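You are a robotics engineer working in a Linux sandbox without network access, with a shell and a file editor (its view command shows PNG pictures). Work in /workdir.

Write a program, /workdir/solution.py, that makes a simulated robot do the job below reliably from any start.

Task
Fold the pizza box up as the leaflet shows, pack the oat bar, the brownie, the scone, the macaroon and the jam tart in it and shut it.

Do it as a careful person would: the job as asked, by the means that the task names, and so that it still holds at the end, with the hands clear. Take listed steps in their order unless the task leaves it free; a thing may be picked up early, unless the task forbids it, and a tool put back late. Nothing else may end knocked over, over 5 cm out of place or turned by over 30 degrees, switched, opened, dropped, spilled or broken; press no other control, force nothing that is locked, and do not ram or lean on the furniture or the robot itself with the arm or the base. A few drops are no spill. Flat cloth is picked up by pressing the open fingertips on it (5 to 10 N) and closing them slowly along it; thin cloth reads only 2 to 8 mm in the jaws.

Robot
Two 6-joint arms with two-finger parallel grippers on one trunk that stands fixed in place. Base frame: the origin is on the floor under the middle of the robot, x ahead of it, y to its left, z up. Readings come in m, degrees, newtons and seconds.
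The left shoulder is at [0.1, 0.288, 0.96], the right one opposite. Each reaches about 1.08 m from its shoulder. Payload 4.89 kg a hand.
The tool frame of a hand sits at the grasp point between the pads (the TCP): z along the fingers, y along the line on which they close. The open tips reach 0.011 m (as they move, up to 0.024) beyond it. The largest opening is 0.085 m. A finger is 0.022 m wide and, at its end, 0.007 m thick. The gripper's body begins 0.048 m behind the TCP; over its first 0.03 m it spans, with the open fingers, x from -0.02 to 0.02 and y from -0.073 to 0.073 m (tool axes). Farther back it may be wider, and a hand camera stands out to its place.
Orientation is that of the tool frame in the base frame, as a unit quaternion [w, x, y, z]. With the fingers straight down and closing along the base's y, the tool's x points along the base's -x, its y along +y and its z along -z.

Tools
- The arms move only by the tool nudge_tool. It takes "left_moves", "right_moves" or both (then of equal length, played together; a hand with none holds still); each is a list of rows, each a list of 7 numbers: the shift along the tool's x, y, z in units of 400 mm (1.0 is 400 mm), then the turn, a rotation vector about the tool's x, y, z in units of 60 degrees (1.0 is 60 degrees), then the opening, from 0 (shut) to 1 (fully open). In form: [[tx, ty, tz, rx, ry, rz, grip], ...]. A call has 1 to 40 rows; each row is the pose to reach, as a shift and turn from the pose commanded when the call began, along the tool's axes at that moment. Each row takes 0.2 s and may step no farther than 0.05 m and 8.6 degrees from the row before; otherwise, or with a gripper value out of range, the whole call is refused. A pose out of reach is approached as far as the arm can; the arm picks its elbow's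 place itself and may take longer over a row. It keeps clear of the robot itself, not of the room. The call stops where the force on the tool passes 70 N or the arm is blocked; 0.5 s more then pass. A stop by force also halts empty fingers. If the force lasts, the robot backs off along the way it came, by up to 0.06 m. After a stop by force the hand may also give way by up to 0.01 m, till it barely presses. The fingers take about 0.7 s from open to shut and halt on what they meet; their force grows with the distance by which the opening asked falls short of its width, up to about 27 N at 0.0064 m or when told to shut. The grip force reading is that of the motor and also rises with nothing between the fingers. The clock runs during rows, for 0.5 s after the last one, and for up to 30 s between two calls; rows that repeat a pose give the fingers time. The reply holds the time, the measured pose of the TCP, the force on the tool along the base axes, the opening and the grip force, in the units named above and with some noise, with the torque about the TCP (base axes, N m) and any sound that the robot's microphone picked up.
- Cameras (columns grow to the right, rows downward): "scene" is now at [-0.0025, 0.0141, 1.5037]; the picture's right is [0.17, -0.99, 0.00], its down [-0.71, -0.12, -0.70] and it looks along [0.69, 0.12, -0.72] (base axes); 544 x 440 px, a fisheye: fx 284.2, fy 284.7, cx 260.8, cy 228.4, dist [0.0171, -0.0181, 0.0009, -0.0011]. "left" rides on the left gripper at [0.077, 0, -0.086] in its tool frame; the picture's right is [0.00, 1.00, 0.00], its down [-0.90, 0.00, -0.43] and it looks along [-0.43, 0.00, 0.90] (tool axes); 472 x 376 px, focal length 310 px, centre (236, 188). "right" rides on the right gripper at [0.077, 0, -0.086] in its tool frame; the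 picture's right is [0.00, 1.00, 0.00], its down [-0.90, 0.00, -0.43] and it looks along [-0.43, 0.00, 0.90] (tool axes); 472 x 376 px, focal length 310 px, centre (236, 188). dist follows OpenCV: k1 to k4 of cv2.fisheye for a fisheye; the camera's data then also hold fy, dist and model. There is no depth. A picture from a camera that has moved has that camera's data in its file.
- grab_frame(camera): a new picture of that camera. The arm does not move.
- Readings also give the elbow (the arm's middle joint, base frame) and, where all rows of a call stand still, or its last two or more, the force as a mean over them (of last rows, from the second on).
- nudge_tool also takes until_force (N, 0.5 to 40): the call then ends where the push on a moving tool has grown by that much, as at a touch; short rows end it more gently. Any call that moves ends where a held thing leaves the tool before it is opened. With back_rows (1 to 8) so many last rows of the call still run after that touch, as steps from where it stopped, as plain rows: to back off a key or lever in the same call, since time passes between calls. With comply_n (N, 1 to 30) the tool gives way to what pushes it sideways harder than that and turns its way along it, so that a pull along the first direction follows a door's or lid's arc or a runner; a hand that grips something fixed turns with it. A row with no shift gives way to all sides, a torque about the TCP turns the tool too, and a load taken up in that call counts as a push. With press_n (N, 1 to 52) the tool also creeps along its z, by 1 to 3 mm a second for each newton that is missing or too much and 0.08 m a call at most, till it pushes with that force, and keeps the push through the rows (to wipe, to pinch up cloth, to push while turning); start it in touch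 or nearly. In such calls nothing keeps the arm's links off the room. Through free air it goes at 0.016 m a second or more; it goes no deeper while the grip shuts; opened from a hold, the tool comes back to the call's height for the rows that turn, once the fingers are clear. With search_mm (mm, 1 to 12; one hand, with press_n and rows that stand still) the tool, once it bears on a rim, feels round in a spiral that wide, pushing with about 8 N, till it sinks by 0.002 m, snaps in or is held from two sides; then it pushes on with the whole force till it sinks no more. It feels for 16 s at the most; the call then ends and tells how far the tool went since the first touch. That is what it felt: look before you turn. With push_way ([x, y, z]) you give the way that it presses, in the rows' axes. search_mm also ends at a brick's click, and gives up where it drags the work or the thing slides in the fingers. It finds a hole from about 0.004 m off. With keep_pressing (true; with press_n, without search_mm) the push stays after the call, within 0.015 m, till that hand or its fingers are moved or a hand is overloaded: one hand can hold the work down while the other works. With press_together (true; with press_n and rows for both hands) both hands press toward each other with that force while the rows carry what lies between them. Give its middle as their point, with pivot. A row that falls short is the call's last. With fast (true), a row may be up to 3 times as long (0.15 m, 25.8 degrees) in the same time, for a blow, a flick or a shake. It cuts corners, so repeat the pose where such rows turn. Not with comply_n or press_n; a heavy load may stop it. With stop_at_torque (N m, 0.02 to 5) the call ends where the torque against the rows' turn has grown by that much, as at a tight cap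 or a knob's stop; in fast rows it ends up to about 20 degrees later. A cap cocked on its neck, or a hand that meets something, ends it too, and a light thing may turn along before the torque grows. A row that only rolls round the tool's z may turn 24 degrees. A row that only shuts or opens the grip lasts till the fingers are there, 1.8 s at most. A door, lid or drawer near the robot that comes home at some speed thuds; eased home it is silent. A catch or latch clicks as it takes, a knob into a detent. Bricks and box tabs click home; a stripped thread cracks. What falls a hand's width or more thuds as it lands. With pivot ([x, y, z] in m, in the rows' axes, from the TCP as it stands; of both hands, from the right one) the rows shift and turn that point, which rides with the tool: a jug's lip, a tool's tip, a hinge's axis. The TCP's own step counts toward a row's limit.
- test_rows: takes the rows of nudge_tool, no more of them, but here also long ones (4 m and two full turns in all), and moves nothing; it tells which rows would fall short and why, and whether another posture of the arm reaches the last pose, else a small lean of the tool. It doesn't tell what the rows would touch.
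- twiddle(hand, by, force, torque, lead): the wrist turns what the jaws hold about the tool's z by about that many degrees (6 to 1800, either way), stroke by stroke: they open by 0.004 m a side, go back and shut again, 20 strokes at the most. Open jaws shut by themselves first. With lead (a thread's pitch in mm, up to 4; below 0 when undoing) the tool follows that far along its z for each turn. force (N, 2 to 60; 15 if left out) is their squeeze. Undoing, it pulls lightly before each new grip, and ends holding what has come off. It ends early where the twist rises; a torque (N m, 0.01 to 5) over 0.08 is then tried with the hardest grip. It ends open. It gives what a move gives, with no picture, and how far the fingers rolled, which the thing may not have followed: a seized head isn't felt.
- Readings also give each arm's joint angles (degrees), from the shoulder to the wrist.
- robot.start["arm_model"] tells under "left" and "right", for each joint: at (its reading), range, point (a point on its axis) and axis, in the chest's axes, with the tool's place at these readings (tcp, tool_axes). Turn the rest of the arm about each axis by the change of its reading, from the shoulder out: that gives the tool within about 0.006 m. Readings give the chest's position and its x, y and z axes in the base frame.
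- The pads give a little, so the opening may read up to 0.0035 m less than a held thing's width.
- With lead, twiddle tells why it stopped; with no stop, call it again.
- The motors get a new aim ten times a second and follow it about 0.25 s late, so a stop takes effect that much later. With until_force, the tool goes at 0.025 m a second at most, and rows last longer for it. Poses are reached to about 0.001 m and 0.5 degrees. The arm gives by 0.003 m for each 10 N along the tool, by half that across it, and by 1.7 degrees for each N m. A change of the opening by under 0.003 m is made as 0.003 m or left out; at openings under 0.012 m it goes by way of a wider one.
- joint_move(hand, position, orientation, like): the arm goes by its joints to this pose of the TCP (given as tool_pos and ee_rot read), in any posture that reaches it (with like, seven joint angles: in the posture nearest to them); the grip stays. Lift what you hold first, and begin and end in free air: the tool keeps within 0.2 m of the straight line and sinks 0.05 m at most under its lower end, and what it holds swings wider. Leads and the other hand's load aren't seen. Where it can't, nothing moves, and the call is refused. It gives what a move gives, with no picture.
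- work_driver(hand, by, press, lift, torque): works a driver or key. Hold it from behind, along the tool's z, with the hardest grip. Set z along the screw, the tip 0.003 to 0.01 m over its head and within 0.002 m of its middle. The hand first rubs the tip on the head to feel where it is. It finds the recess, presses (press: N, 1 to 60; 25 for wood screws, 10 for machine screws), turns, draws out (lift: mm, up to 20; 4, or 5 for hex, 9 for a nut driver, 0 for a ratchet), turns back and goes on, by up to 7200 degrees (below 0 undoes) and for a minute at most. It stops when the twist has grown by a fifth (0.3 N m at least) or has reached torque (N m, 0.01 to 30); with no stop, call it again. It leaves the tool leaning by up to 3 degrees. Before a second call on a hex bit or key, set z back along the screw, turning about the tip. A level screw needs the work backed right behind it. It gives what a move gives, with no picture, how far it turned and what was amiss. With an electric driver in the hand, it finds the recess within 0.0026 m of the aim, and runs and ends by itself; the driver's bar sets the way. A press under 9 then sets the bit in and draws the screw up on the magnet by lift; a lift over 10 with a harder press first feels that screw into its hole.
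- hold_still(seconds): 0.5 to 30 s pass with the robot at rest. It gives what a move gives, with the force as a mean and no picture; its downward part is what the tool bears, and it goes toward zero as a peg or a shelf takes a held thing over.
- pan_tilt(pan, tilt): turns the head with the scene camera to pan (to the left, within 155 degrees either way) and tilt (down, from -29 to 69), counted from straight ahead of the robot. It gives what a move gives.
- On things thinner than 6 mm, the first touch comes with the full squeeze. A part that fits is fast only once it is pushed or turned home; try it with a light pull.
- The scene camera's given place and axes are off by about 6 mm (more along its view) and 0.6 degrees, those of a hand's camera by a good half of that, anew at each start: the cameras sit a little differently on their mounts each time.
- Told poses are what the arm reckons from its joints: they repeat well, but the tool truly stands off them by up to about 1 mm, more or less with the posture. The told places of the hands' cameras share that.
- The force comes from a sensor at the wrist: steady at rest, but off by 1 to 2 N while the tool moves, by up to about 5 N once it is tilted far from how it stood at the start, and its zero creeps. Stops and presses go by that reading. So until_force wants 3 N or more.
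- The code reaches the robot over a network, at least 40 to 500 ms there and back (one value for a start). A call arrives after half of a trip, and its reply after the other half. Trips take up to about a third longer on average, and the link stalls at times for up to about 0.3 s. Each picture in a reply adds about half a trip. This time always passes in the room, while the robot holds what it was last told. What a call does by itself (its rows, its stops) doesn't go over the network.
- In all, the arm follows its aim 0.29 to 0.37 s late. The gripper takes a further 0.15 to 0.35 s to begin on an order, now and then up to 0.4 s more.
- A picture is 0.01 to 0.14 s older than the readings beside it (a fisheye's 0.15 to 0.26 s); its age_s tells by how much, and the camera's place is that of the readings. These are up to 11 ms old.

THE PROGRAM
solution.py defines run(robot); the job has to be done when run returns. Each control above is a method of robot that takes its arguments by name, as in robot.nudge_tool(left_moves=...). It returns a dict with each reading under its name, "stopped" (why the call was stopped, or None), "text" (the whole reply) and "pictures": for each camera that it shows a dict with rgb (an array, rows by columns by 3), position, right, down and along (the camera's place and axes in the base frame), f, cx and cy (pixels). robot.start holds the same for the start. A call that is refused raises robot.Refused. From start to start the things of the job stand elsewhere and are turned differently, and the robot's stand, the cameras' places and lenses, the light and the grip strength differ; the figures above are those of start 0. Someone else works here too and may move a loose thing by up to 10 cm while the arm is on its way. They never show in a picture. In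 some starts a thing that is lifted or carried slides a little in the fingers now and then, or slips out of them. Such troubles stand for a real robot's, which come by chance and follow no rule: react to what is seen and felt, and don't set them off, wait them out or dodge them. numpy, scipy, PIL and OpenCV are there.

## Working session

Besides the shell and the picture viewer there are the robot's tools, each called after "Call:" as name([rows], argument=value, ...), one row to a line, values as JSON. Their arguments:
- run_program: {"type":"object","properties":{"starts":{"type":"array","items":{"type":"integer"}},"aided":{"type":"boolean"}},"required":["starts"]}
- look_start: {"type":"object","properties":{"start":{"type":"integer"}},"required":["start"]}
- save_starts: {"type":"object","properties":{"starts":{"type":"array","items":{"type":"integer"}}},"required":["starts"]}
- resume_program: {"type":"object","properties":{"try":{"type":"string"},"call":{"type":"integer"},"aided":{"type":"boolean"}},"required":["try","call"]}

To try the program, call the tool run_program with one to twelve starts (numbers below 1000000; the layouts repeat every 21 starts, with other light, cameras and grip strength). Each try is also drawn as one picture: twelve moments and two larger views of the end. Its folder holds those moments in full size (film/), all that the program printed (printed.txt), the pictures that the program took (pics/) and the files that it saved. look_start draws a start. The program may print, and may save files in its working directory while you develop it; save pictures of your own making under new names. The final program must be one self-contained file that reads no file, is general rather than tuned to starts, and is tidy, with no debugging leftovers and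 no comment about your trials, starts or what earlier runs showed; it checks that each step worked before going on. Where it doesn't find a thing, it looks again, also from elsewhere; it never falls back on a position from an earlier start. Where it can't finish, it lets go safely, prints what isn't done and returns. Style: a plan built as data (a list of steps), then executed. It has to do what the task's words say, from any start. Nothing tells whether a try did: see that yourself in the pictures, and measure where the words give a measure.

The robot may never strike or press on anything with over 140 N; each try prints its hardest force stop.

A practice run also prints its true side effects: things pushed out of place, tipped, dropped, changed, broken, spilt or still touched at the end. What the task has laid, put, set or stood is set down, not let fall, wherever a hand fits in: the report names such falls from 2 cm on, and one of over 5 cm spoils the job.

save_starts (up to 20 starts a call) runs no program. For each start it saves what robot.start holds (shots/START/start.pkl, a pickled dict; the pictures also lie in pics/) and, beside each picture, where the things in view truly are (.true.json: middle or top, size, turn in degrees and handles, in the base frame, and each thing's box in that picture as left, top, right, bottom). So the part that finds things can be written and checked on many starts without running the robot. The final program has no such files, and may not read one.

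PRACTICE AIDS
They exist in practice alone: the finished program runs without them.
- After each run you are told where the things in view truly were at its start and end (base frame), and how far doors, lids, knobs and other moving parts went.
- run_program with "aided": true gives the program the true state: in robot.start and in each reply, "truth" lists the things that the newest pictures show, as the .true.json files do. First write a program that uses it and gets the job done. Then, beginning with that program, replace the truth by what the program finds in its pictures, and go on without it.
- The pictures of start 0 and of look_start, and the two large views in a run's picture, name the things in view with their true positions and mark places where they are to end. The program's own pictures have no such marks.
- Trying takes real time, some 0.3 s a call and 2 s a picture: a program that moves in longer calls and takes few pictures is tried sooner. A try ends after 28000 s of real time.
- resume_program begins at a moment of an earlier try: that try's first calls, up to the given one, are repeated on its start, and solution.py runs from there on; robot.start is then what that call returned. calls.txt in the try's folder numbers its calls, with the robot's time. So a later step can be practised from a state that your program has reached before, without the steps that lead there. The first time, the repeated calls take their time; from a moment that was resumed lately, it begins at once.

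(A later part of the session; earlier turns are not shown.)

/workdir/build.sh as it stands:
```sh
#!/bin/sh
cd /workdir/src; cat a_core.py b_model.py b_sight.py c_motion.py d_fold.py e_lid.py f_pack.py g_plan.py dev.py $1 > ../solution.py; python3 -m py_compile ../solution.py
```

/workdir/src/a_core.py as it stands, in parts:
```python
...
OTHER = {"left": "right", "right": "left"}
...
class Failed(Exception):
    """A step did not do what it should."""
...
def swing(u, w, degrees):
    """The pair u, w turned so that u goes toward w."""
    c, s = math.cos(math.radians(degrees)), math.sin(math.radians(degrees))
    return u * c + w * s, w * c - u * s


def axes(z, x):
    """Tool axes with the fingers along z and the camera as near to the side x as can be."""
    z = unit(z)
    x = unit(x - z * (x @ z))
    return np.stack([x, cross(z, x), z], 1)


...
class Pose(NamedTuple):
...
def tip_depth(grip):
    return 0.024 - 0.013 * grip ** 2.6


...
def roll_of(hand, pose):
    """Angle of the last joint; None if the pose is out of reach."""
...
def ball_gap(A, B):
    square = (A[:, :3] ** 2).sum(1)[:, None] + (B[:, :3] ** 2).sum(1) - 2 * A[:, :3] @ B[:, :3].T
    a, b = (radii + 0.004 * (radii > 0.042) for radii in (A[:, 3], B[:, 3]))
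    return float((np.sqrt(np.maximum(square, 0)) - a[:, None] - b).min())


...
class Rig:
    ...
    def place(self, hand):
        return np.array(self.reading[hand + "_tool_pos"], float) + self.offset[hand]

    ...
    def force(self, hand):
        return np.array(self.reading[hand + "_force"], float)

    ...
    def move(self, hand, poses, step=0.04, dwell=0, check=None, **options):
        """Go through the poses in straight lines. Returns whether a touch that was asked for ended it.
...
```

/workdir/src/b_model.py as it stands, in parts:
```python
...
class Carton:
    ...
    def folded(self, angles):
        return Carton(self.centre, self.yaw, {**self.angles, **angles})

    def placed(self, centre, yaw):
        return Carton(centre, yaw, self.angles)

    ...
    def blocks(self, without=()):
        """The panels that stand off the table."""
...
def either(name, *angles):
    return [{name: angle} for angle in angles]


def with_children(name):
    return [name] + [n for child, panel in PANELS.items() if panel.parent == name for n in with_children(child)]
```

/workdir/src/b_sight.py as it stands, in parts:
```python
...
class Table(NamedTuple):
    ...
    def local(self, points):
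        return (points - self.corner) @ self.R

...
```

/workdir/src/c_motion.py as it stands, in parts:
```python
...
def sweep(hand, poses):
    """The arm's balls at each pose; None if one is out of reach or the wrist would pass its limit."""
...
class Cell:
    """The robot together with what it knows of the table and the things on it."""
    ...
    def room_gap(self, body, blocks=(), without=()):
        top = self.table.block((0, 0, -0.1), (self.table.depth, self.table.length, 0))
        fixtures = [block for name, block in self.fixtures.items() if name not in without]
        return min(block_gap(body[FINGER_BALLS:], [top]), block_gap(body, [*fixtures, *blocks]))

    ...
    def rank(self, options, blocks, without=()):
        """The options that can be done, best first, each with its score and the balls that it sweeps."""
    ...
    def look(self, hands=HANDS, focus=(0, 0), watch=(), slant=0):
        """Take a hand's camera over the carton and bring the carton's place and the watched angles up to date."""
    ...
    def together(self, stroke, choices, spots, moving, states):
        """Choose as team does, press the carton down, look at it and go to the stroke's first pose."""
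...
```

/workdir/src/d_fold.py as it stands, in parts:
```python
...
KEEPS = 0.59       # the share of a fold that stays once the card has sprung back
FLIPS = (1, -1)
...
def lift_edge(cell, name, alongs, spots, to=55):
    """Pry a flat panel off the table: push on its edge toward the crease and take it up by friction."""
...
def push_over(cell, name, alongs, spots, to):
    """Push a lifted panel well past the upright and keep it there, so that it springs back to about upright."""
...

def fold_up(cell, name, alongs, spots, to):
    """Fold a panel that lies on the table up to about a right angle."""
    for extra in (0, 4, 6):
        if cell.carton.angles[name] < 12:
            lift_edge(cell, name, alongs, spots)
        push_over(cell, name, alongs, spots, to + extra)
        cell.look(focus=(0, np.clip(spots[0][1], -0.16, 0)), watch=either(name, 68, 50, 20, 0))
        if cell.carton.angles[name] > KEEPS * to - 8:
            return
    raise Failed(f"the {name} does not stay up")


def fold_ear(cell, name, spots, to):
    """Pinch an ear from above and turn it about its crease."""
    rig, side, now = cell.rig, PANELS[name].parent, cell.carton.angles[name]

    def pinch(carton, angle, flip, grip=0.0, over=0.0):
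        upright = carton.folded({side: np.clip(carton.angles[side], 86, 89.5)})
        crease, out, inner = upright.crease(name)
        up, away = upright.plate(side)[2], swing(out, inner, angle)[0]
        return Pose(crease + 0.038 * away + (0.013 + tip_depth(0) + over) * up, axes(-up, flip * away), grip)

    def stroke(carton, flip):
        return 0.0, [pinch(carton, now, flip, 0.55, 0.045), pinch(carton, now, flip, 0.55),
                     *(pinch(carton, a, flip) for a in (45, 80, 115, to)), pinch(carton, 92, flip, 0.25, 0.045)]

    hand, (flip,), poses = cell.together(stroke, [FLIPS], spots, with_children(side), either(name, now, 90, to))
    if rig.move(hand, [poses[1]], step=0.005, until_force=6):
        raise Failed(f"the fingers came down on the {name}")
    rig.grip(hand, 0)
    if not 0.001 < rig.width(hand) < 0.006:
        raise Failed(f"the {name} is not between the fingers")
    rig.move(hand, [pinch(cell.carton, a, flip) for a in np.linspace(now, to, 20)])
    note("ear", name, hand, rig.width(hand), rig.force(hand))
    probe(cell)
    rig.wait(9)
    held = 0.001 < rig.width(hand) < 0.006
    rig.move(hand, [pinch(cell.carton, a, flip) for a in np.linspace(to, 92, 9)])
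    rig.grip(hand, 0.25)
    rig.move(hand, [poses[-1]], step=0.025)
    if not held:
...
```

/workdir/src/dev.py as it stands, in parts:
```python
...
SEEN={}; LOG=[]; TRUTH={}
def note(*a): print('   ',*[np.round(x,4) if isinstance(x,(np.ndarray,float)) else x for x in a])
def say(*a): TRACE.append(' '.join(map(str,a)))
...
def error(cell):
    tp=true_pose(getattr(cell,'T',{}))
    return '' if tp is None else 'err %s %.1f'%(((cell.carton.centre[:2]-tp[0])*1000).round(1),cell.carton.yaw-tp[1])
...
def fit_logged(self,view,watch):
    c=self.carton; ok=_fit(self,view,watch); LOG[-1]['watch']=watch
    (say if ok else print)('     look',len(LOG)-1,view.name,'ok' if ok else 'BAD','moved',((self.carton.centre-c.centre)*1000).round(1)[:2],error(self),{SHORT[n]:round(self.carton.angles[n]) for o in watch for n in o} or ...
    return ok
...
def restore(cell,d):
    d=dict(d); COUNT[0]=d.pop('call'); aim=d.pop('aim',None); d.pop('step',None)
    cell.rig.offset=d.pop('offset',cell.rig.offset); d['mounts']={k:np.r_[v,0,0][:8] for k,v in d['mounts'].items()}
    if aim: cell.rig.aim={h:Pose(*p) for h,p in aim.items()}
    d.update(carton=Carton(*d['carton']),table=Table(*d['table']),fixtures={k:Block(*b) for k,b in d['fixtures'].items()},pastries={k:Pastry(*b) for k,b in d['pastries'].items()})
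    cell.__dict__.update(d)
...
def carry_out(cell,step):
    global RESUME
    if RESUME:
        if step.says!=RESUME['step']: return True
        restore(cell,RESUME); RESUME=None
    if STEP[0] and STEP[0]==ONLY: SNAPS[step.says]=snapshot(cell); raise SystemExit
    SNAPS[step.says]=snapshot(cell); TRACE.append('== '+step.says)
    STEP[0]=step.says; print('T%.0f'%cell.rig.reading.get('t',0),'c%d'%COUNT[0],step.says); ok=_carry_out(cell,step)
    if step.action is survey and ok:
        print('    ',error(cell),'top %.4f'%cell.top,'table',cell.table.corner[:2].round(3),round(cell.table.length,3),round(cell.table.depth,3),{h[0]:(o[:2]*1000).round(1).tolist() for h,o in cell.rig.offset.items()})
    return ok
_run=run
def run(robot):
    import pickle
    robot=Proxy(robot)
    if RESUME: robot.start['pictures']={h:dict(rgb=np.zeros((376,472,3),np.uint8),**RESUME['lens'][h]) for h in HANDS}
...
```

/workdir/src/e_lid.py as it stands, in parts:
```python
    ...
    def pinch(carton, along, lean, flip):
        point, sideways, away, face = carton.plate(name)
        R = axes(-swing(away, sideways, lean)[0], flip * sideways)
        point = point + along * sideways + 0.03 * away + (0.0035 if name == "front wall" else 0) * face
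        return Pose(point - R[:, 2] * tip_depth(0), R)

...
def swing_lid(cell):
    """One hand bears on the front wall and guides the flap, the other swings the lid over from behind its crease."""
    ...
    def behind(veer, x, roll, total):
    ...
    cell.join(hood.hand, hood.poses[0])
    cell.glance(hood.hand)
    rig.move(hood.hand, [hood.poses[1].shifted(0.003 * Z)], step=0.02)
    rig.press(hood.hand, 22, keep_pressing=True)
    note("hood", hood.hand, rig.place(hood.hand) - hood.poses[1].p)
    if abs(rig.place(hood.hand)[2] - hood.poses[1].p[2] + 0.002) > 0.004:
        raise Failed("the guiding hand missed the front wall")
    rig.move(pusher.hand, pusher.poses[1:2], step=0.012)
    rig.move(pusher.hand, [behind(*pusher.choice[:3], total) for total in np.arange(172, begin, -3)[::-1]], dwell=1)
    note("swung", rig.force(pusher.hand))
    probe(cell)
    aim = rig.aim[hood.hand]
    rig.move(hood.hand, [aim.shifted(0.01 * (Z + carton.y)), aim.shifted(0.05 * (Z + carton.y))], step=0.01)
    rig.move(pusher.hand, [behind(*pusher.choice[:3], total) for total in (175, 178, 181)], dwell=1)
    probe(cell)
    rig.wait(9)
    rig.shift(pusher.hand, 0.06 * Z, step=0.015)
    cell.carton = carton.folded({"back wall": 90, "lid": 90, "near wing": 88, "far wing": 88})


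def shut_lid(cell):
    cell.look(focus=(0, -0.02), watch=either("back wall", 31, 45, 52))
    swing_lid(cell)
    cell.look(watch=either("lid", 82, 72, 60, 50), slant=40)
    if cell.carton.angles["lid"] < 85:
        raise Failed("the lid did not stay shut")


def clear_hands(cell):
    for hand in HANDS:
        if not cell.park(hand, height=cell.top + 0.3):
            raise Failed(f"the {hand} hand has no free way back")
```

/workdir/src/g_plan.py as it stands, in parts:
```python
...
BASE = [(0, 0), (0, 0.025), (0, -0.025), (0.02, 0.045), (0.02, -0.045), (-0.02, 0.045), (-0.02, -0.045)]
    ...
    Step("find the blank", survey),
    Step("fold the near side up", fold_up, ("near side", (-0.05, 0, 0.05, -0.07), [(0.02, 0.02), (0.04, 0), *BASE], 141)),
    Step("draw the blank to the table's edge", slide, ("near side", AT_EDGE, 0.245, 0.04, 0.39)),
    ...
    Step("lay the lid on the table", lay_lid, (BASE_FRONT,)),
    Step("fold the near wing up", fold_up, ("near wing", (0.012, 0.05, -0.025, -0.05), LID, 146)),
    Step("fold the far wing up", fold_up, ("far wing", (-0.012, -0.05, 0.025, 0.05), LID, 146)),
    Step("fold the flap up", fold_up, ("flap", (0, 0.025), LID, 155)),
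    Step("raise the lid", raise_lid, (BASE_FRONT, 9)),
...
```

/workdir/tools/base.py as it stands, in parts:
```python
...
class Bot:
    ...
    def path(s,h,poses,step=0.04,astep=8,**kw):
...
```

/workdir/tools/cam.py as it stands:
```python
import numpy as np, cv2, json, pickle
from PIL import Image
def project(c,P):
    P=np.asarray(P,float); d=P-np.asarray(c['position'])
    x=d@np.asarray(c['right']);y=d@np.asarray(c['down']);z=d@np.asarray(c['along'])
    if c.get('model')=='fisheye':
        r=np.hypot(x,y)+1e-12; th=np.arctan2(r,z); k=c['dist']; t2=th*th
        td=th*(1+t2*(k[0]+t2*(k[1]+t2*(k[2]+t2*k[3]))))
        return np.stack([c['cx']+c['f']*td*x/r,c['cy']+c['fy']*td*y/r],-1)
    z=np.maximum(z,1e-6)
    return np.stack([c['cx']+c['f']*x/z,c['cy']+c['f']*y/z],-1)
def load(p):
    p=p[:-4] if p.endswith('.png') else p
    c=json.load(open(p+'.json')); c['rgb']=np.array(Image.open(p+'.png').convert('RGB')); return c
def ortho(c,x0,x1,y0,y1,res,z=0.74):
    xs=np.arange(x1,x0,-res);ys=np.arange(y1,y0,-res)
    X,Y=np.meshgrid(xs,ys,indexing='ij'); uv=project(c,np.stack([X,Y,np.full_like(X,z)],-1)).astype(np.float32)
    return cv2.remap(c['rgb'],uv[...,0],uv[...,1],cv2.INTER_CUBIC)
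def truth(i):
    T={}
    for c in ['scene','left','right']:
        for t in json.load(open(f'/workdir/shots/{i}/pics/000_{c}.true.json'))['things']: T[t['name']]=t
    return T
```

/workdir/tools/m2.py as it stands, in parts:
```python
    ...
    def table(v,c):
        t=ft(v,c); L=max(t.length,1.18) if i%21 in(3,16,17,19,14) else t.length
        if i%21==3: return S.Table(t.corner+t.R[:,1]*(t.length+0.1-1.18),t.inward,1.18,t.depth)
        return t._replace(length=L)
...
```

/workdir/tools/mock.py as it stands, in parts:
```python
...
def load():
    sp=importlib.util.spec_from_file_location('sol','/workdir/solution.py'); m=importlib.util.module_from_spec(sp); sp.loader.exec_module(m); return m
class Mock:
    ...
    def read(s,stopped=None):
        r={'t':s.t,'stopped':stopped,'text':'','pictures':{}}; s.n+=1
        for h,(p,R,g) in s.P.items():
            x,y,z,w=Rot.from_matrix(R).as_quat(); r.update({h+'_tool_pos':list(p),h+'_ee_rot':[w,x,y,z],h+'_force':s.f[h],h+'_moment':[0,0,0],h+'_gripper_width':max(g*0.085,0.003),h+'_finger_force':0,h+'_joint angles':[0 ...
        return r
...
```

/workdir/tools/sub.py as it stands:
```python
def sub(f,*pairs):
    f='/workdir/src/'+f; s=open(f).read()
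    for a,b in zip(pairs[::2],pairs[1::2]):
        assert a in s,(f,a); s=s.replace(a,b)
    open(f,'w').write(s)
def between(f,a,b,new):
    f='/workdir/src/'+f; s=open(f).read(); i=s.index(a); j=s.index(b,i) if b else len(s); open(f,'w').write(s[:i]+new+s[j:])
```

View /workdir/view/a.png

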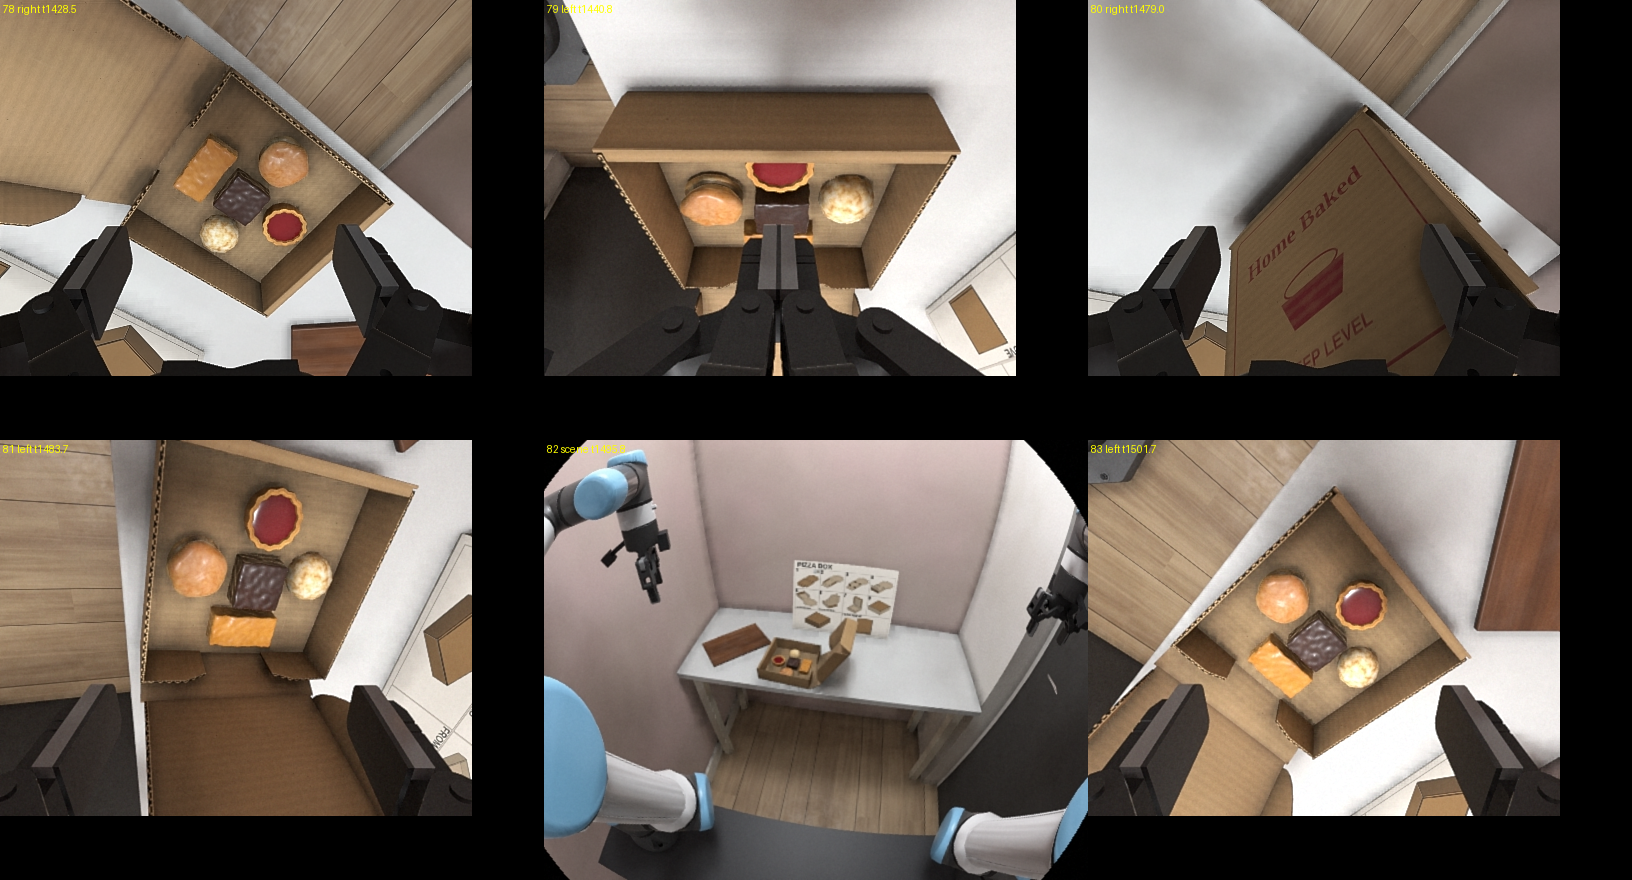

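```bash
cd /workdir && for r in runs/03[6-8]* runs/042* runs/044* runs/045* runs/050_start5; do echo "-- $r"; grep -E "wg|flap" $r/trace.txt | grep -E "true|look" | cut -c1-150 | head -24; grep -E "swung|hood" $r/printed.txt | head -3; done; grep -n "fold the far wing" -A45 runs/050_start5/trace.txt | grep -E "push_over|true" | cut -c1-220
```

```text
-- runs/036_start20
-- runs/037_start20
-- runs/038_start10
-- runs/042_start10
     true {'nwg': 22}
     true {'nwg': 85}
     look 32 right ok moved [ 0.6 -0.6] err [ 0.8 -1.5] -0.1 {'nwg': 84}
     true {'fwg': 24}
     true {'fwg': 80}
     look 34 right ok moved [-3.7  0.9] err [-2.  -0.3] 0.1 {'fwg': 79}
     true {'flap': 25}
     true {'flap': 90}
     look 36 right ok moved [0.4 0.1] err [ 1.2 -1.1] -0.2 {'flap': 91}
-- runs/042_start20
     true {'nwg': 25}
     true {'nwg': 86}
     look 32 left ok moved [-1.1  0.6] err [-1.1  1.7] 0.5 {'nwg': 86}
     true {'fwg': 27}
     true {'fwg': 85}
     look 35 right ok moved [ 0.6 -0.5] err [-2.4 -0.1] 0.4 {'fwg': 85}
     true {'flap': 29}
     true {'flap': 90}
     look 37 right ok moved [ 1.3 -0.2] err [-1.9 -0.7] 0.3 {'flap': 92}
    hood left [ 0.0021  0.     -0.0039]
    hood right [ 0.0023  0.0005 -0.002 ]
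    hood right [ 0.0012  0.0005 -0.0026]
-- runs/044_start20
     true {'wt': 86, 'iw': 93, 'bw': 37, 'ns': 89, 'nwg': 85, 'nfe': 90, 'nbe': 91, 'fbe': 90}
     true {'bw': 92, 'lid': -21, 'flap': 129, 'fwg': 84, 'fbe': 151}
     true {'lid': -10, 'flap': 155, 'fbe': 154}
    hood left [ 0.0015  0.0003 -0.0038]
-- runs/045_start20
     true {'wt': 86, 'iw': 93, 'bw': 37, 'flap': 90, 'ns': 89, 'nwg': 85, 'nbe': 91, 'fbe': 90}
     true {'bw': 90, 'lid': 90, 'nwg': 88, 'fwg': 88}
    hood left [ 0.0016  0.0006 -0.0038]
    swung [-2.7 -1.3  2.9]
-- runs/050_start5
     true {'nwg': 25}
     true {'nwg': 85}
     look 32 right ok moved [ 0.3 -2.6] err [1.5 1.1] 0.1 {'nwg': 84}
     true {'fwg': 25}
     true {'fwg': 82}
     look 34 right ok moved [-1.6 -1.9] err [-0.5  2.4] 0.2 {'fwg': 82}
     true {'flap': 28}
     true {'flap': 92}
     look 36 right ok moved [-1.   0.5] err [-0.1  1.4] 0.5 {'flap': 90}
     true {'lid': 24, 'fwg': 78}
     true {'bw': 43, 'fwg': 75}
    hood left [ 0.0003 -0.0002 -0.0015]
    swung [-11.4 -45.8  43.7]
    hood left [ 0.0004  0.0006 -0.0014]
355-302 861.7 hold_still wait<_view<look<together<push_over
356-303  grab_frame _view<look<together<push_over<fold_up
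357-     true {'fwg': 25}
359-304 865.7 right join<travel<together<push_over n12  p[0.8421, -0.1642, 0.841] F[-0.8, -0.4, 1.5] w0.0 g26.7 oF[-4.0, 2.0, 40.0]  
360-305 873.3 right push_over<fold_up n33  p[0.7687, -0.1651, 0.7873] F[1.2, -0.2, 6.4] w0.0 g26.7 oF[-3.0, 2.0, 39.0]  
361-306 883.1 hold_still wait<push_over<fold_up
362-307 886.2 right push_over<fold_up n10  p[0.8052, -0.1642, 0.789] F[-0.8, -0.5, 1.4] w0.0 g26.2 oF[-3.0, 2.0, 39.0]  
363-308 887.6 right rise<push_over<fold_up n2  p[0.8053, -0.1648, 0.8423] F[-0.5, -0.3, 1.6] w0.0 g26.6 oF[-3.0, 2.0, 39.0]  
367-     true {'fwg': 82}
382-324 931.9 hold_still wait<_view<look<together<push_over
383-325  grab_frame _view<look<together<push_over<fold_up
384-     true {'flap': 28}
386-326 935.9 right join<travel<together<push_over n12  p[0.6953, -0.2629, 0.842] F[-0.6, -0.1, 1.1] w0.0 g27.3 oF[-4.0, 2.0, 40.0]  
387-327 943.9 right push_over<fold_up n35  p[0.6948, -0.1897, 0.7777] F[1.2, -1.2, 3.7] w0.0 g22.7 oF[-3.0, 2.0, 39.0]  
```

```bash
cd /workdir && cat tools/m2.py; cat tools/all.sh; cat tools/resume.py; cat tools/sub.py
```

```text
"""Kinematic dry run of the whole plan: real scene picture for the room, perfect looks."""
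import sys; sys.path.insert(0,'/workdir/tools')
from mock import *
from cam import truth
import io,contextlib
def go(i,verbose):
    S=load(); X,Y,Z=np.eye(3); r=Mock(i); T=truth(i); S.TRUTH.update(T)
    arms0=np.vstack([S.balls(h,S.Rig(r).aim[h]) for h in S.HANDS]); scene=S.View('scene',r.start['pictures']['scene'],arms0,np.zeros(8))
    b=T['pizza box']; true=S.Carton([*b['centre'][:2],0.74],(b['yaw'])%360-180)
    S.head_view=lambda cell,p:scene; S.search_carton=lambda *a:(0.2,true)
    S.fit_carton=lambda c,*a,**k:(c,[]); S.Cell.view=lambda s,c:scene; S.likeness=lambda *a:None; S.note=lambda *a:None
    ft=S.find_table
    def table(v,c):
        t=ft(v,c); L=max(t.length,1.18) if i%21 in(3,16,17,19,14) else t.length
        if i%21==3: return S.Table(t.corner+t.R[:,1]*(t.length+0.1-1.18),t.inward,1.18,t.depth)
        return t._replace(length=L)
    S.find_table=table; S.feel_table=(lambda f:lambda c:(f(c),0.74)[1])(S.feel_table)
    counts=[]
    def fit(s,view,watch):
        h=s.last; v=s.foresee(h,s.rig.aim[h]); a,b=s.telling(s.carton,v,S.contour(s.carton,v)); counts.append((int(a.sum()),int(b.sum()))); return True
    S.Cell.fit=fit; S.Cell.glance=lambda s,h:None
    tr=S.Cell.travel
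    def travel(s,h,g): s.last=h; tr(s,h,g)
    S.Cell.travel=travel
    P={n:S.Pastry(np.array([*T[n]['centre'][:2],0.75]),T[n]['yaw']) for n in S.PASTRIES}
    def spot(cell,h): cell.pastries=dict(P); return P
    S.spot_pastries=spot; S.fit_pastry=lambda v,k,a,f:(1,[p for p in P.values() if np.allclose(p.foot,f)][0]); S.Rig.grip_force=lambda s,h:2; S.probe=lambda *a:None; mp=S.move_pastry
    def move_pastry(cell,n,sl):
        s=mp(cell,n,sl); k=S.PASTRIES[n]; P[n]=S.Pastry(s,cell.carton.yaw+k.heading); d=np.linalg.norm(s-cell.carton.at(*k.slot,0.003))
        if d>0.001: print(i,n,'slot off',d)
        return s
    S.move_pastry=move_pastry
    nudge=r.nudge_tool
    def nud(until_force=None,**k):
        rows=k.get('left_moves') or k.get('right_moves'); h='left' if 'left_moves' in k else 'right'
        fn=[f.function for f in __import__('inspect').stack(0)[1:5]]
        touch=until_force and ('lift_edge' in fn or 'feel_table' in fn) and 'together' not in fn and 'hold' not in fn
        z0=r.P[h][0].copy(); out=nudge(until_force=until_force if touch else None,**k)
        if not k.get('press_n'):
            f=np.array([0,0,0.])
            if fn[0]=='move' and fn[1] in ('along_arc','push_over','raise_front','raise_lid') and not touch and (fn[1]!='raise_lid' or len(rows)>15): f=np.array([0,0,9.])
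            r.f[h]=list(f); out=r.read(out['stopped'])
        elif k['press_n']>=50: out['text']='heard: click, click'
        elif k['press_n']==22: r.P[h][0]=r.P[h][0]-0.005*Z; out=r.read()
        if 'roll_wall' in fn: out[h+'_gripper_width']=0.0092
        out[h+'_finger_force']=3
        return out
    r.nudge_tool=nud
    info=[]; team=S.Cell.team
    def team2(s,*a):
        o,hold,body=team(s,*a); sw=np.vstack(S.sweep(o.hand,o.poses)); info.append(f"{o.hand[0]}{o.choice}{'H' if hold else 'k'}{S.ball_gap(sw,body)*1000:.0f}"); return o,hold,body
    S.Cell.team=team2; alone=S.Cell.alone
    def alone2(s,st,ch,blocks=(),without=()):
        o=alone(s,st,ch,blocks,without); g=min(s.room_gap(b,blocks,without) for b in S.sweep(o.hand,o.poses)); info.append(f"{o.hand[0]}{o.choice[-6:]}g{g*1000:.0f}"); return o
    S.Cell.alone=alone2
    cell=S.Cell(r); t0=time.time()
    import os,pickle
    FROM=os.environ.get('FROM'); f=f'/tmp/m2_{i}.pkl'; snaps=pickle.load(open(f,'rb')) if FROM else {}
    for st in S.PLAN:
        if FROM:
            if not st.says.startswith(FROM): continue
            FROM=None; d,PP,P0=snaps[st.says]; S.restore(cell,d); r.P=PP; cell.rig.reading=r.read(); P.update({k:S.Pastry(*v) for k,v in P0.items()})
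            if os.environ.get('DIAG'): exec(open(os.environ['DIAG']).read(),{**vars(S),'cell':cell,'S':S,'P':P,'st':st,'i':i}); return
        import copy; snaps[st.says]=(S.snapshot(cell),copy.deepcopy(r.P),{k:tuple(v) for k,v in P.items()}); pickle.dump(snaps,open(f,'wb'))
        t1=time.time(); info.clear(); n=len(counts)
        try: st.action(cell,*st.arguments)
        except S.Failed as e: print(i,'FAILED',st.says,e,info); return
        if verbose: print(f"T{r.t:.0f} cpu{time.time()-t1:.1f}",st.says,*info,counts[n:])
    print(i,'ok sim',round(r.t),'calls',r.n,'cpu',round(time.time()-t0),'looks',len(counts),'weakest',sorted(counts,key=min)[:3])
for a in sys.argv[1:]: go(int(a.rstrip('v')),a.endswith('v'))
#!/bin/sh
cd /workdir; python3 tools/m2.py 0 1 2 3 4 5 6 7 8 9 10 > /tmp/m2a.txt 2>&1 & python3 tools/m2.py 11 12 13 14 15 16 17 18 19 20 > /tmp/m2b.txt 2>&1; wait; cat /tmp/m2a.txt /tmp/m2b.txt | cut -c1-200
"""resume.py RUN 'step prefix' ['last step prefix'] [extra.py]: builds solution.py that goes on from that step."""
import sys,os,pickle,base64,subprocess
sys.path.insert(0,'/workdir/tools'); os.chdir('/workdir'); subprocess.run('./build.sh')
from lg import *
run,pre=sys.argv[1:3]; last=sys.argv[3] if len(sys.argv)>3 else ''
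name=lambda p:[s.says for s in S.PLAN if s.says.startswith(p)][0]
f=f'runs/{run}/snaps.pkl'
if os.path.exists(f):
    d=[v for k,v in pickle.load(open(f,'rb')).items() if k.startswith(pre)][0]
else:
    L=log(run); k=[i for i,e in enumerate(L) if e['step'].startswith(pre)][0]; e=L[k]
    calls=[l.split() for l in open(f'runs/{run}/calls.txt')]; grabs=[int(c[0]) for c in calls if c[-1]=='grab_frame']
    d=dict(carton=e['carton'],table=e['table'],fixtures=e['fixtures'],pastries=e['pastries'],mounts={x['camera']:x['mount'] for x in L},call=grabs[k-1]-1 if k>8 else 26,
           lens={x['camera']:{a:b for a,b in x['picture'].items() if a!='rgb'} for x in L})
d['step']=name(os.environ.get('AS',pre))
open('src/res.py','w').write(f"import pickle,base64\nRESUME=pickle.loads(base64.b64decode({base64.b64encode(pickle.dumps(d))!r}))\nONLY={last and name(last)!r}\n"+(open(sys.argv[4]).read() if len(sys.argv)>4 else ''))
subprocess.run(['./build.sh','res.py']); print('try',run,'call',d['call'])
def sub(f,*pairs):
    f='/workdir/src/'+f; s=open(f).read()
    for a,b in zip(pairs[::2],pairs[1::2]):
        assert a in s,(f,a); s=s.replace(a,b)
    open(f,'w').write(s)
def between(f,a,b,new):
    f='/workdir/src/'+f; s=open(f).read(); i=s.index(a); j=s.index(b,i) if b else len(s); open(f,'w').write(s[:i]+new+s[j:])
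```

```bash
cd /workdir && cat tools/mock.py | head -60; cat tools/lg.py; cat > tools/d1.py <<'EOF'
"""d1.py RUN step : diagnose team() for a snapshot"""
import sys; sys.path.insert(0,'/workdir/tools')
from mock import *
import pickle
S=load(); run,pre=sys.argv[1:3]; i=int(run.split('start')[1])
d=[v for k,v in pickle.load(open(f'/workdir/runs/{run}/snaps.pkl','rb')).items() if k.startswith(pre)][0]
r=Mock(i%21); cell=S.Cell(r); S.restore(cell,d); X,Y,Z=np.eye(3)
print(cell.carton.centre,cell.carton.yaw,{k:round(v) for k,v in cell.carton.angles.items() if v},cell.table,cell.holder)
for k,b in cell.fixtures.items(): print(k,cell.table.local(b.centre).round(3),b.half.round(3),b.rounding)
def team(self,options,spots,moving,states):
    passed=[b for s in states for b in self.carton.folded(s).blocks()]
    for o in options:
        bs=S.sweep(o.hand,o.poses)
        print(o.hand,o.choice,None if bs is None else round(min(self.room_gap(b,self.carton.blocks(without=moving)) for b in bs),4),[None if S.roll_of(o.hand,p) is None else round(S.roll_of(o.hand,p)) for p in o.poses])
    strokes=self.rank(options,self.carton.blocks(without=moving))
    for sc,o,sw in strokes:
        holds=self.rank(self.holds(S.OTHER[o.hand],spots),passed)
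        print(o.hand,o.choice,len(holds),sorted([round(S.ball_gap(sw,b),4) for _,_,b in holds])[-5:])
    raise SystemExit
S.Cell.team=team
st=[s for s in S.PLAN if s.says.startswith(pre)][0]; st.action(cell,*st.arguments)
EOF
python3 tools/d1.py 050_start14 'fold the near front'
```

```text
import numpy as np, pickle, sys, time, importlib.util
from scipy.spatial.transform import Rotation as Rot
def load():
    sp=importlib.util.spec_from_file_location('sol','/workdir/solution.py'); m=importlib.util.module_from_spec(sp); sp.loader.exec_module(m); return m
class Mock:
    class Refused(Exception): pass
    def __init__(s,start=10,poses=None):
        s.start=pickle.load(open(f'/workdir/shots/{start}/start.pkl','rb')); s.t=0; s.n=0; s.P={}; s.f={'left':[0,0,0],'right':[0,0,0]}
        for h in('left','right'):
            w,x,y,z=s.start[h+'_ee_rot']; s.P[h]=[np.array(s.start[h+'_tool_pos']),Rot.from_quat([x,y,z,w]).as_matrix(),1.0]
        if poses:
            s.P.update({h:list(v) for h,v in poses.items()}); s.start={**s.start,**s.read()}
    def read(s,stopped=None):
        r={'t':s.t,'stopped':stopped,'text':'','pictures':{}}; s.n+=1
        for h,(p,R,g) in s.P.items():
            x,y,z,w=Rot.from_matrix(R).as_quat(); r.update({h+'_tool_pos':list(p),h+'_ee_rot':[w,x,y,z],h+'_force':s.f[h],h+'_moment':[0,0,0],h+'_gripper_width':max(g*0.085,0.003),h+'_finger_force':0,h+'_joint angles':[0]*7})
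        return r
    def nudge_tool(s,left_moves=None,right_moves=None,until_force=None,press_n=None,**kw):
        for h,rows in(('left',left_moves),('right',right_moves)):
            if not rows: continue
            assert len(rows)<=40; p0,R0,_=s.P[h]; p,R=p0,R0
            for r in rows[:max(1,len(rows)//2)] if until_force else rows:
                q=p0+R0@np.array(r[:3])*0.4; Q=R0@Rot.from_rotvec(np.array(r[3:6])*60,degrees=True).as_matrix()
                assert np.linalg.norm(q-p)<0.05 and Rot.from_matrix(R.T@Q).magnitude()<np.radians(8.6) and 0<=r[6]<=1,(r,np.linalg.norm(q-p))
                p,R=q,Q; s.t+=0.2
            s.P[h]=[p,R,r[6]]; s.f[h]=[0,0,press_n or 0]
        s.t+=0.8; return s.read('touch' if until_force else None)
    def hold_still(s,seconds): s.t+=seconds; return s.read()
    def grab_frame(s,camera): return s.read()
    def pan_tilt(s,**k): return s.read()
import sys,pickle,numpy as np
sys.path.insert(0,'/workdir/tools')
from mock import load
S=load()
def log(run): return pickle.load(open(f'/workdir/runs/{run}/log.pkl','rb'))
_init=S.View.__init__
S.View.__init__=lambda s,n,p,a,m:_init(s,n,p,a,np.r_[m,0,0][:8])
[ 0.49725248 -0.49348538  0.73967886] -45.494463318134976 {'near side': 82, 'far side': 82, 'far front ear': 87} Table(corner=array([-0.02517127, -0.8346756 ,  0.73967886]), inward=array([ 0.70455409, -0.70965029,  0.        ]), length=np.float64(1.2040000000000002), depth=np.float64(0.4720790461372068)) left
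trunk [-0.666  0.514 -0.44 ] [0.3  0.55 0.5 ] 0.0
left wall [-0.25   1.455  0.25 ] [1.25  0.249 0.95 ] 0.0
right wall [-0.25  -0.295  0.25 ] [1.25  0.205 0.95 ] 0.0
right post [ 0.475 -0.25   0.25 ] [0.525 0.25  0.95 ] 0.0
back wall [0.736 0.602 0.25 ] [0.264 1.102 0.95 ] 0.0
leaflet [0.412 0.447 0.16 ] [0.06  0.402 0.16 ] 0.0
board [0.197 1.014 0.018] [0.133 0.087 0.02 ] 0.0
left (1,) None [86, 86, 130, 164, -163, -132, None]
left (-1,) None [-94, -94, -50, -16, 17, 48, None]
right (1,) None [131, 131, 173, -155, -123, -91, -144]
right (-1,) 0.0732 [-49, -49, -7, 25, 57, 89, 36]
right (-1,) 28 [-0.0638, -0.0638, -0.0555, -0.0452, -0.0325]
```

```bash
cd /workdir && cat > /tmp/e.py <<'EOF'
import sys; sys.path.insert(0,'/workdir/tools')
from sub import *
between('d_fold.py','def fold_up(','def fold_ear(','''def fold_up(cell, name, alongs, spots, rest, least):
    """Fold a panel that lies on the table so that it comes to rest at an angle, and no lower than least."""
    to = 4 + rest / KEEPS
    for _ in range(3):
        if cell.carton.angles[name] < 12:
            lift_edge(cell, name, alongs, spots)
        push_over(cell, name, alongs, spots, to)
        cell.look(focus=(0, np.clip(spots[0][1], -0.16, 0)), watch=either(name, 68, 50, 20, 0))
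        if cell.carton.angles[name] > least:
            return
        to = min(to + min(rest - cell.carton.angles[name], 4) / KEEPS, 166)
    raise Failed(f"the {name} does not stay up")


''')
sub('d_fold.py','''    def pinch(carton, angle, flip, grip=0.0, over=0.0):''','''    def pinch(carton, angle, flip, lean, grip=0.0, over=0.0):''',
'''        return Pose(crease + 0.038 * away + (0.013 + tip_depth(0) + over) * up, axes(-up, flip * away), grip)

    def stroke(carton, flip):
        return 0.0, [pinch(carton, now, flip, 0.55, 0.045), pinch(carton, now, flip, 0.55),
                     *(pinch(carton, a, flip) for a in (45, 80, 115, to)), pinch(carton, 92, flip, 0.25, 0.045)]

    hand, (flip,), poses = cell.together(stroke, [FLIPS], spots, with_children(side), either(name, now, 90, to))
''','''        wrist = swing(up, away, lean)[0]
        return Pose(crease + 0.038 * away + (0.013 + over) * up + tip_depth(0) * wrist, axes(-wrist, flip * away), grip)

    def stroke(carton, *grasp):
        return 0.0008 * abs(grasp[1]), [pinch(carton, now, *grasp, 0.55, 0.045), pinch(carton, now, *grasp, 0.55),
                                        *(pinch(carton, a, *grasp) for a in (45, 80, 115, to)),
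                                        pinch(carton, 92, *grasp, 0.25, 0.045)]

    hand, grasp, poses = cell.together(stroke, [FLIPS, (0, -8, 8, -16, 16)], spots, with_children(side),
                                       either(name, now, 90, to))
''','pinch(cell.carton, a, flip)','pinch(cell.carton, a, *grasp)')
sub('g_plan.py','*BASE], 141)','*BASE], 81, 75)','LID, 146)','LID, 90.5, 86.5)','LID, 155)','LID, 89, 84)')
sub('e_lid.py','''    rig.move(pusher.hand, [behind(*pusher.choice[:3], total) for total in np.arange(172, begin, -3)[::-1]], dwell=1)
    note("swung", rig.force(pusher.hand))
''','''    arc = [behind(*pusher.choice[:3], total) for total in np.arange(172, begin, -3)[::-1]]
    if rig.move(pusher.hand, arc, dwell=1, until_force=26):
        raise Failed("the lid catches on something")
    note("swung", rig.force(pusher.hand))
''')
between('e_lid.py','def shut_lid(','def clear_hands(','''def shut_lid(cell):
    ajar = [{"back wall": wall, "lid": lid} for wall, lid in ((43, 20), (50, 45), (65, 35))]
    cell.look(focus=(0, -0.02), watch=[*either("back wall", 31, 45, 52), *ajar])
    if cell.carton.angles["lid"] < 85:
        swing_lid(cell)
    cell.look(watch=[*either("lid", 82, 72, 60, 50), *ajar], slant=40)
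    if cell.carton.angles["lid"] < 85:
        raise Failed("the lid did not stay shut")


''')
sub('dev.py',"def note(*a): print('   ',*[np.round(x,4) if isinstance(x,(np.ndarray,float)) else x for x in a])","def note(*a): say('   #',*[np.round(x,4) if isinstance(x,(np.ndarray,float)) else x for x in a])",
"(say if ok else print)('     look'","say('     look'",
"print('T%.0f'%cell.rig.reading.get('t',0),'c%d'%COUNT[0],step.says); ok","ok",
"        print('    ',error(cell),'top","        say('    #',error(cell),'top",
"_run=run\n","_run=run\n_print=print\ndef print(*a): say('!!',*a); _print(*a)\n")
EOF
python3 /tmp/e.py && ./build.sh && python3 tools/d1.py 050_start14 'fold the near front' | tail -32
```

```text
right wall [-0.25  -0.295  0.25 ] [1.25  0.205 0.95 ] 0.0
right post [ 0.475 -0.25   0.25 ] [0.525 0.25  0.95 ] 0.0
back wall [0.736 0.602 0.25 ] [0.264 1.102 0.95 ] 0.0
leaflet [0.412 0.447 0.16 ] [0.06  0.402 0.16 ] 0.0
board [0.197 1.014 0.018] [0.133 0.087 0.02 ] 0.0
left (1, 0) None [86, 86, 130, 164, -163, -132, None]
left (1, -8) None [83, 83, 129, 163, -162, -130, 175]
left (1, 8) None [88, 88, None, None, None, None, None]
left (1, -16) None [81, 81, 128, 163, -162, -129, 175]
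left (1, 16) None [91, 91, None, None, None, None, None]
left (-1, 0) None [-94, -94, -50, -16, 17, 48, None]
left (-1, -8) 0.0725 [-97, -97, -51, -17, 18, 50, -5]
left (-1, 8) None [-92, -92, None, None, None, None, None]
left (-1, -16) 0.0707 [-99, -99, -52, -17, 18, 51, -5]
left (-1, 16) None [-89, -89, None, None, None, None, None]
right (1, 0) None [131, 131, 173, -155, -123, -91, -144]
right (1, -8) None [127, 127, 172, -154, -119, -86, -141]
right (1, 8) None [135, 135, 174, -157, -127, -97, -147]
right (1, -16) None [124, 123, 171, -152, -115, -81, -139]
right (1, 16) None [139, 139, 175, -159, -131, -103, -150]
right (-1, 0) 0.0732 [-49, -49, -7, 25, 57, 89, 36]
right (-1, -8) 0.0725 [-53, -53, -8, 26, 61, 94, 39]
right (-1, 8) 0.0729 [-45, -45, -6, 23, 53, 83, 33]
right (-1, -16) 0.0707 [-56, -57, -9, 28, 65, 99, 41]
right (-1, 16) 0.0683 [-41, -41, -5, 21, 49, 77, 30]
right (-1, 0) 28 [-0.0638, -0.0638, -0.0555, -0.0452, -0.0325]
left (-1, -8) 247 [0.0814, 0.0815, 0.082, 0.082, 0.0895]
right (-1, -8) 28 [-0.0618, -0.0523, -0.0488, -0.0443, -0.0363]
right (-1, 8) 28 [-0.0597, -0.0565, -0.0495, -0.0457, -0.0339]
left (-1, -16) 247 [0.0888, 0.0904, 0.0904, 0.0941, 0.0963]
right (-1, -16) 28 [-0.0779, -0.0763, -0.0763, -0.0747, -0.0686]
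right (-1, 16) 28 [-0.0506, -0.0482, -0.0437, -0.0424, -0.0384]
```

```bash
cd /workdir && cat > /tmp/e.py <<'EOF'
import sys; sys.path.insert(0,'/workdir/tools')
from sub import *
sub('e_lid.py','''        raise Failed("the lid catches on something")
''','''        passed = [pose for pose in arc if (rig.place(pusher.hand) - pose.p) @ carton.y > 0]
        rig.move(pusher.hand, [*passed[::-1], pusher.poses[0]])
        raise Failed("the lid catches on something")
''')
s=open('/workdir/tools/m2.py').read()
s=s.replace("    cell=S.Cell(r); t0=time.time()\n","""    cell=S.Cell(r); t0=time.time()
    import os; J=os.environ.get('JIT'); rng=np.random.default_rng(int(J or 0)*100+i)
    if J:
        fb=S.find_board; db=np.r_[rng.uniform(-0.012,0.012,2),0]; S.find_board=lambda *a:(lambda b:b._replace(centre=b.centre+db))(fb(*a))
""").replace("        if verbose: print(f\"T{r.t","        if J and st.action is S.slide: cell.carton=cell.carton.placed(cell.carton.centre+np.r_[rng.uniform(-0.005,0.005,2),0],cell.carton.yaw+rng.uniform(-1.5,1.5))\n        if verbose: print(f\"T{r.t")
s=s.replace("touch=until_force and ('lift_edge'","touch=until_force and ('lift_edge'")
open('/workdir/tools/m2.py','w').write(s)
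EOF
python3 /tmp/e.py && ./build.sh && export OMP_NUM_THREADS=1 && (for j in 1 2; do JIT=$j python3 tools/m2.py 14 16; done > /tmp/a.txt 2>&1 & for j in 1 2; do JIT=$j python3 tools/m2.py 3 20; done > /tmp/b.txt 2>&1; wait; cat /tmp/a.txt /tmp/b.txt | cut -c1-220)
```

```text
14 ok sim 1200 calls 784 cpu 35 looks 39 weakest [(8, 60), (8, 60), (8, 60)]
16 ok sim 1118 calls 742 cpu 38 looks 39 weakest [(3, 58), (9, 59), (9, 57)]
14 ok sim 1188 calls 767 cpu 36 looks 38 weakest [(8, 60), (8, 60), (8, 60)]
16 ok sim 1104 calls 740 cpu 39 looks 39 weakest [(3, 60), (7, 57), (10, 51)]
3 ok sim 1097 calls 737 cpu 36 looks 39 weakest [(3, 59), (8, 57), (9, 59)]
20 ok sim 1123 calls 744 cpu 38 looks 39 weakest [(5, 59), (8, 57), (10, 59)]
3 ok sim 1148 calls 756 cpu 38 looks 39 weakest [(3, 59), (8, 51), (10, 50)]
20 ok sim 1127 calls 748 cpu 38 looks 39 weakest [(0, 62), (3, 56), (8, 57)]
```

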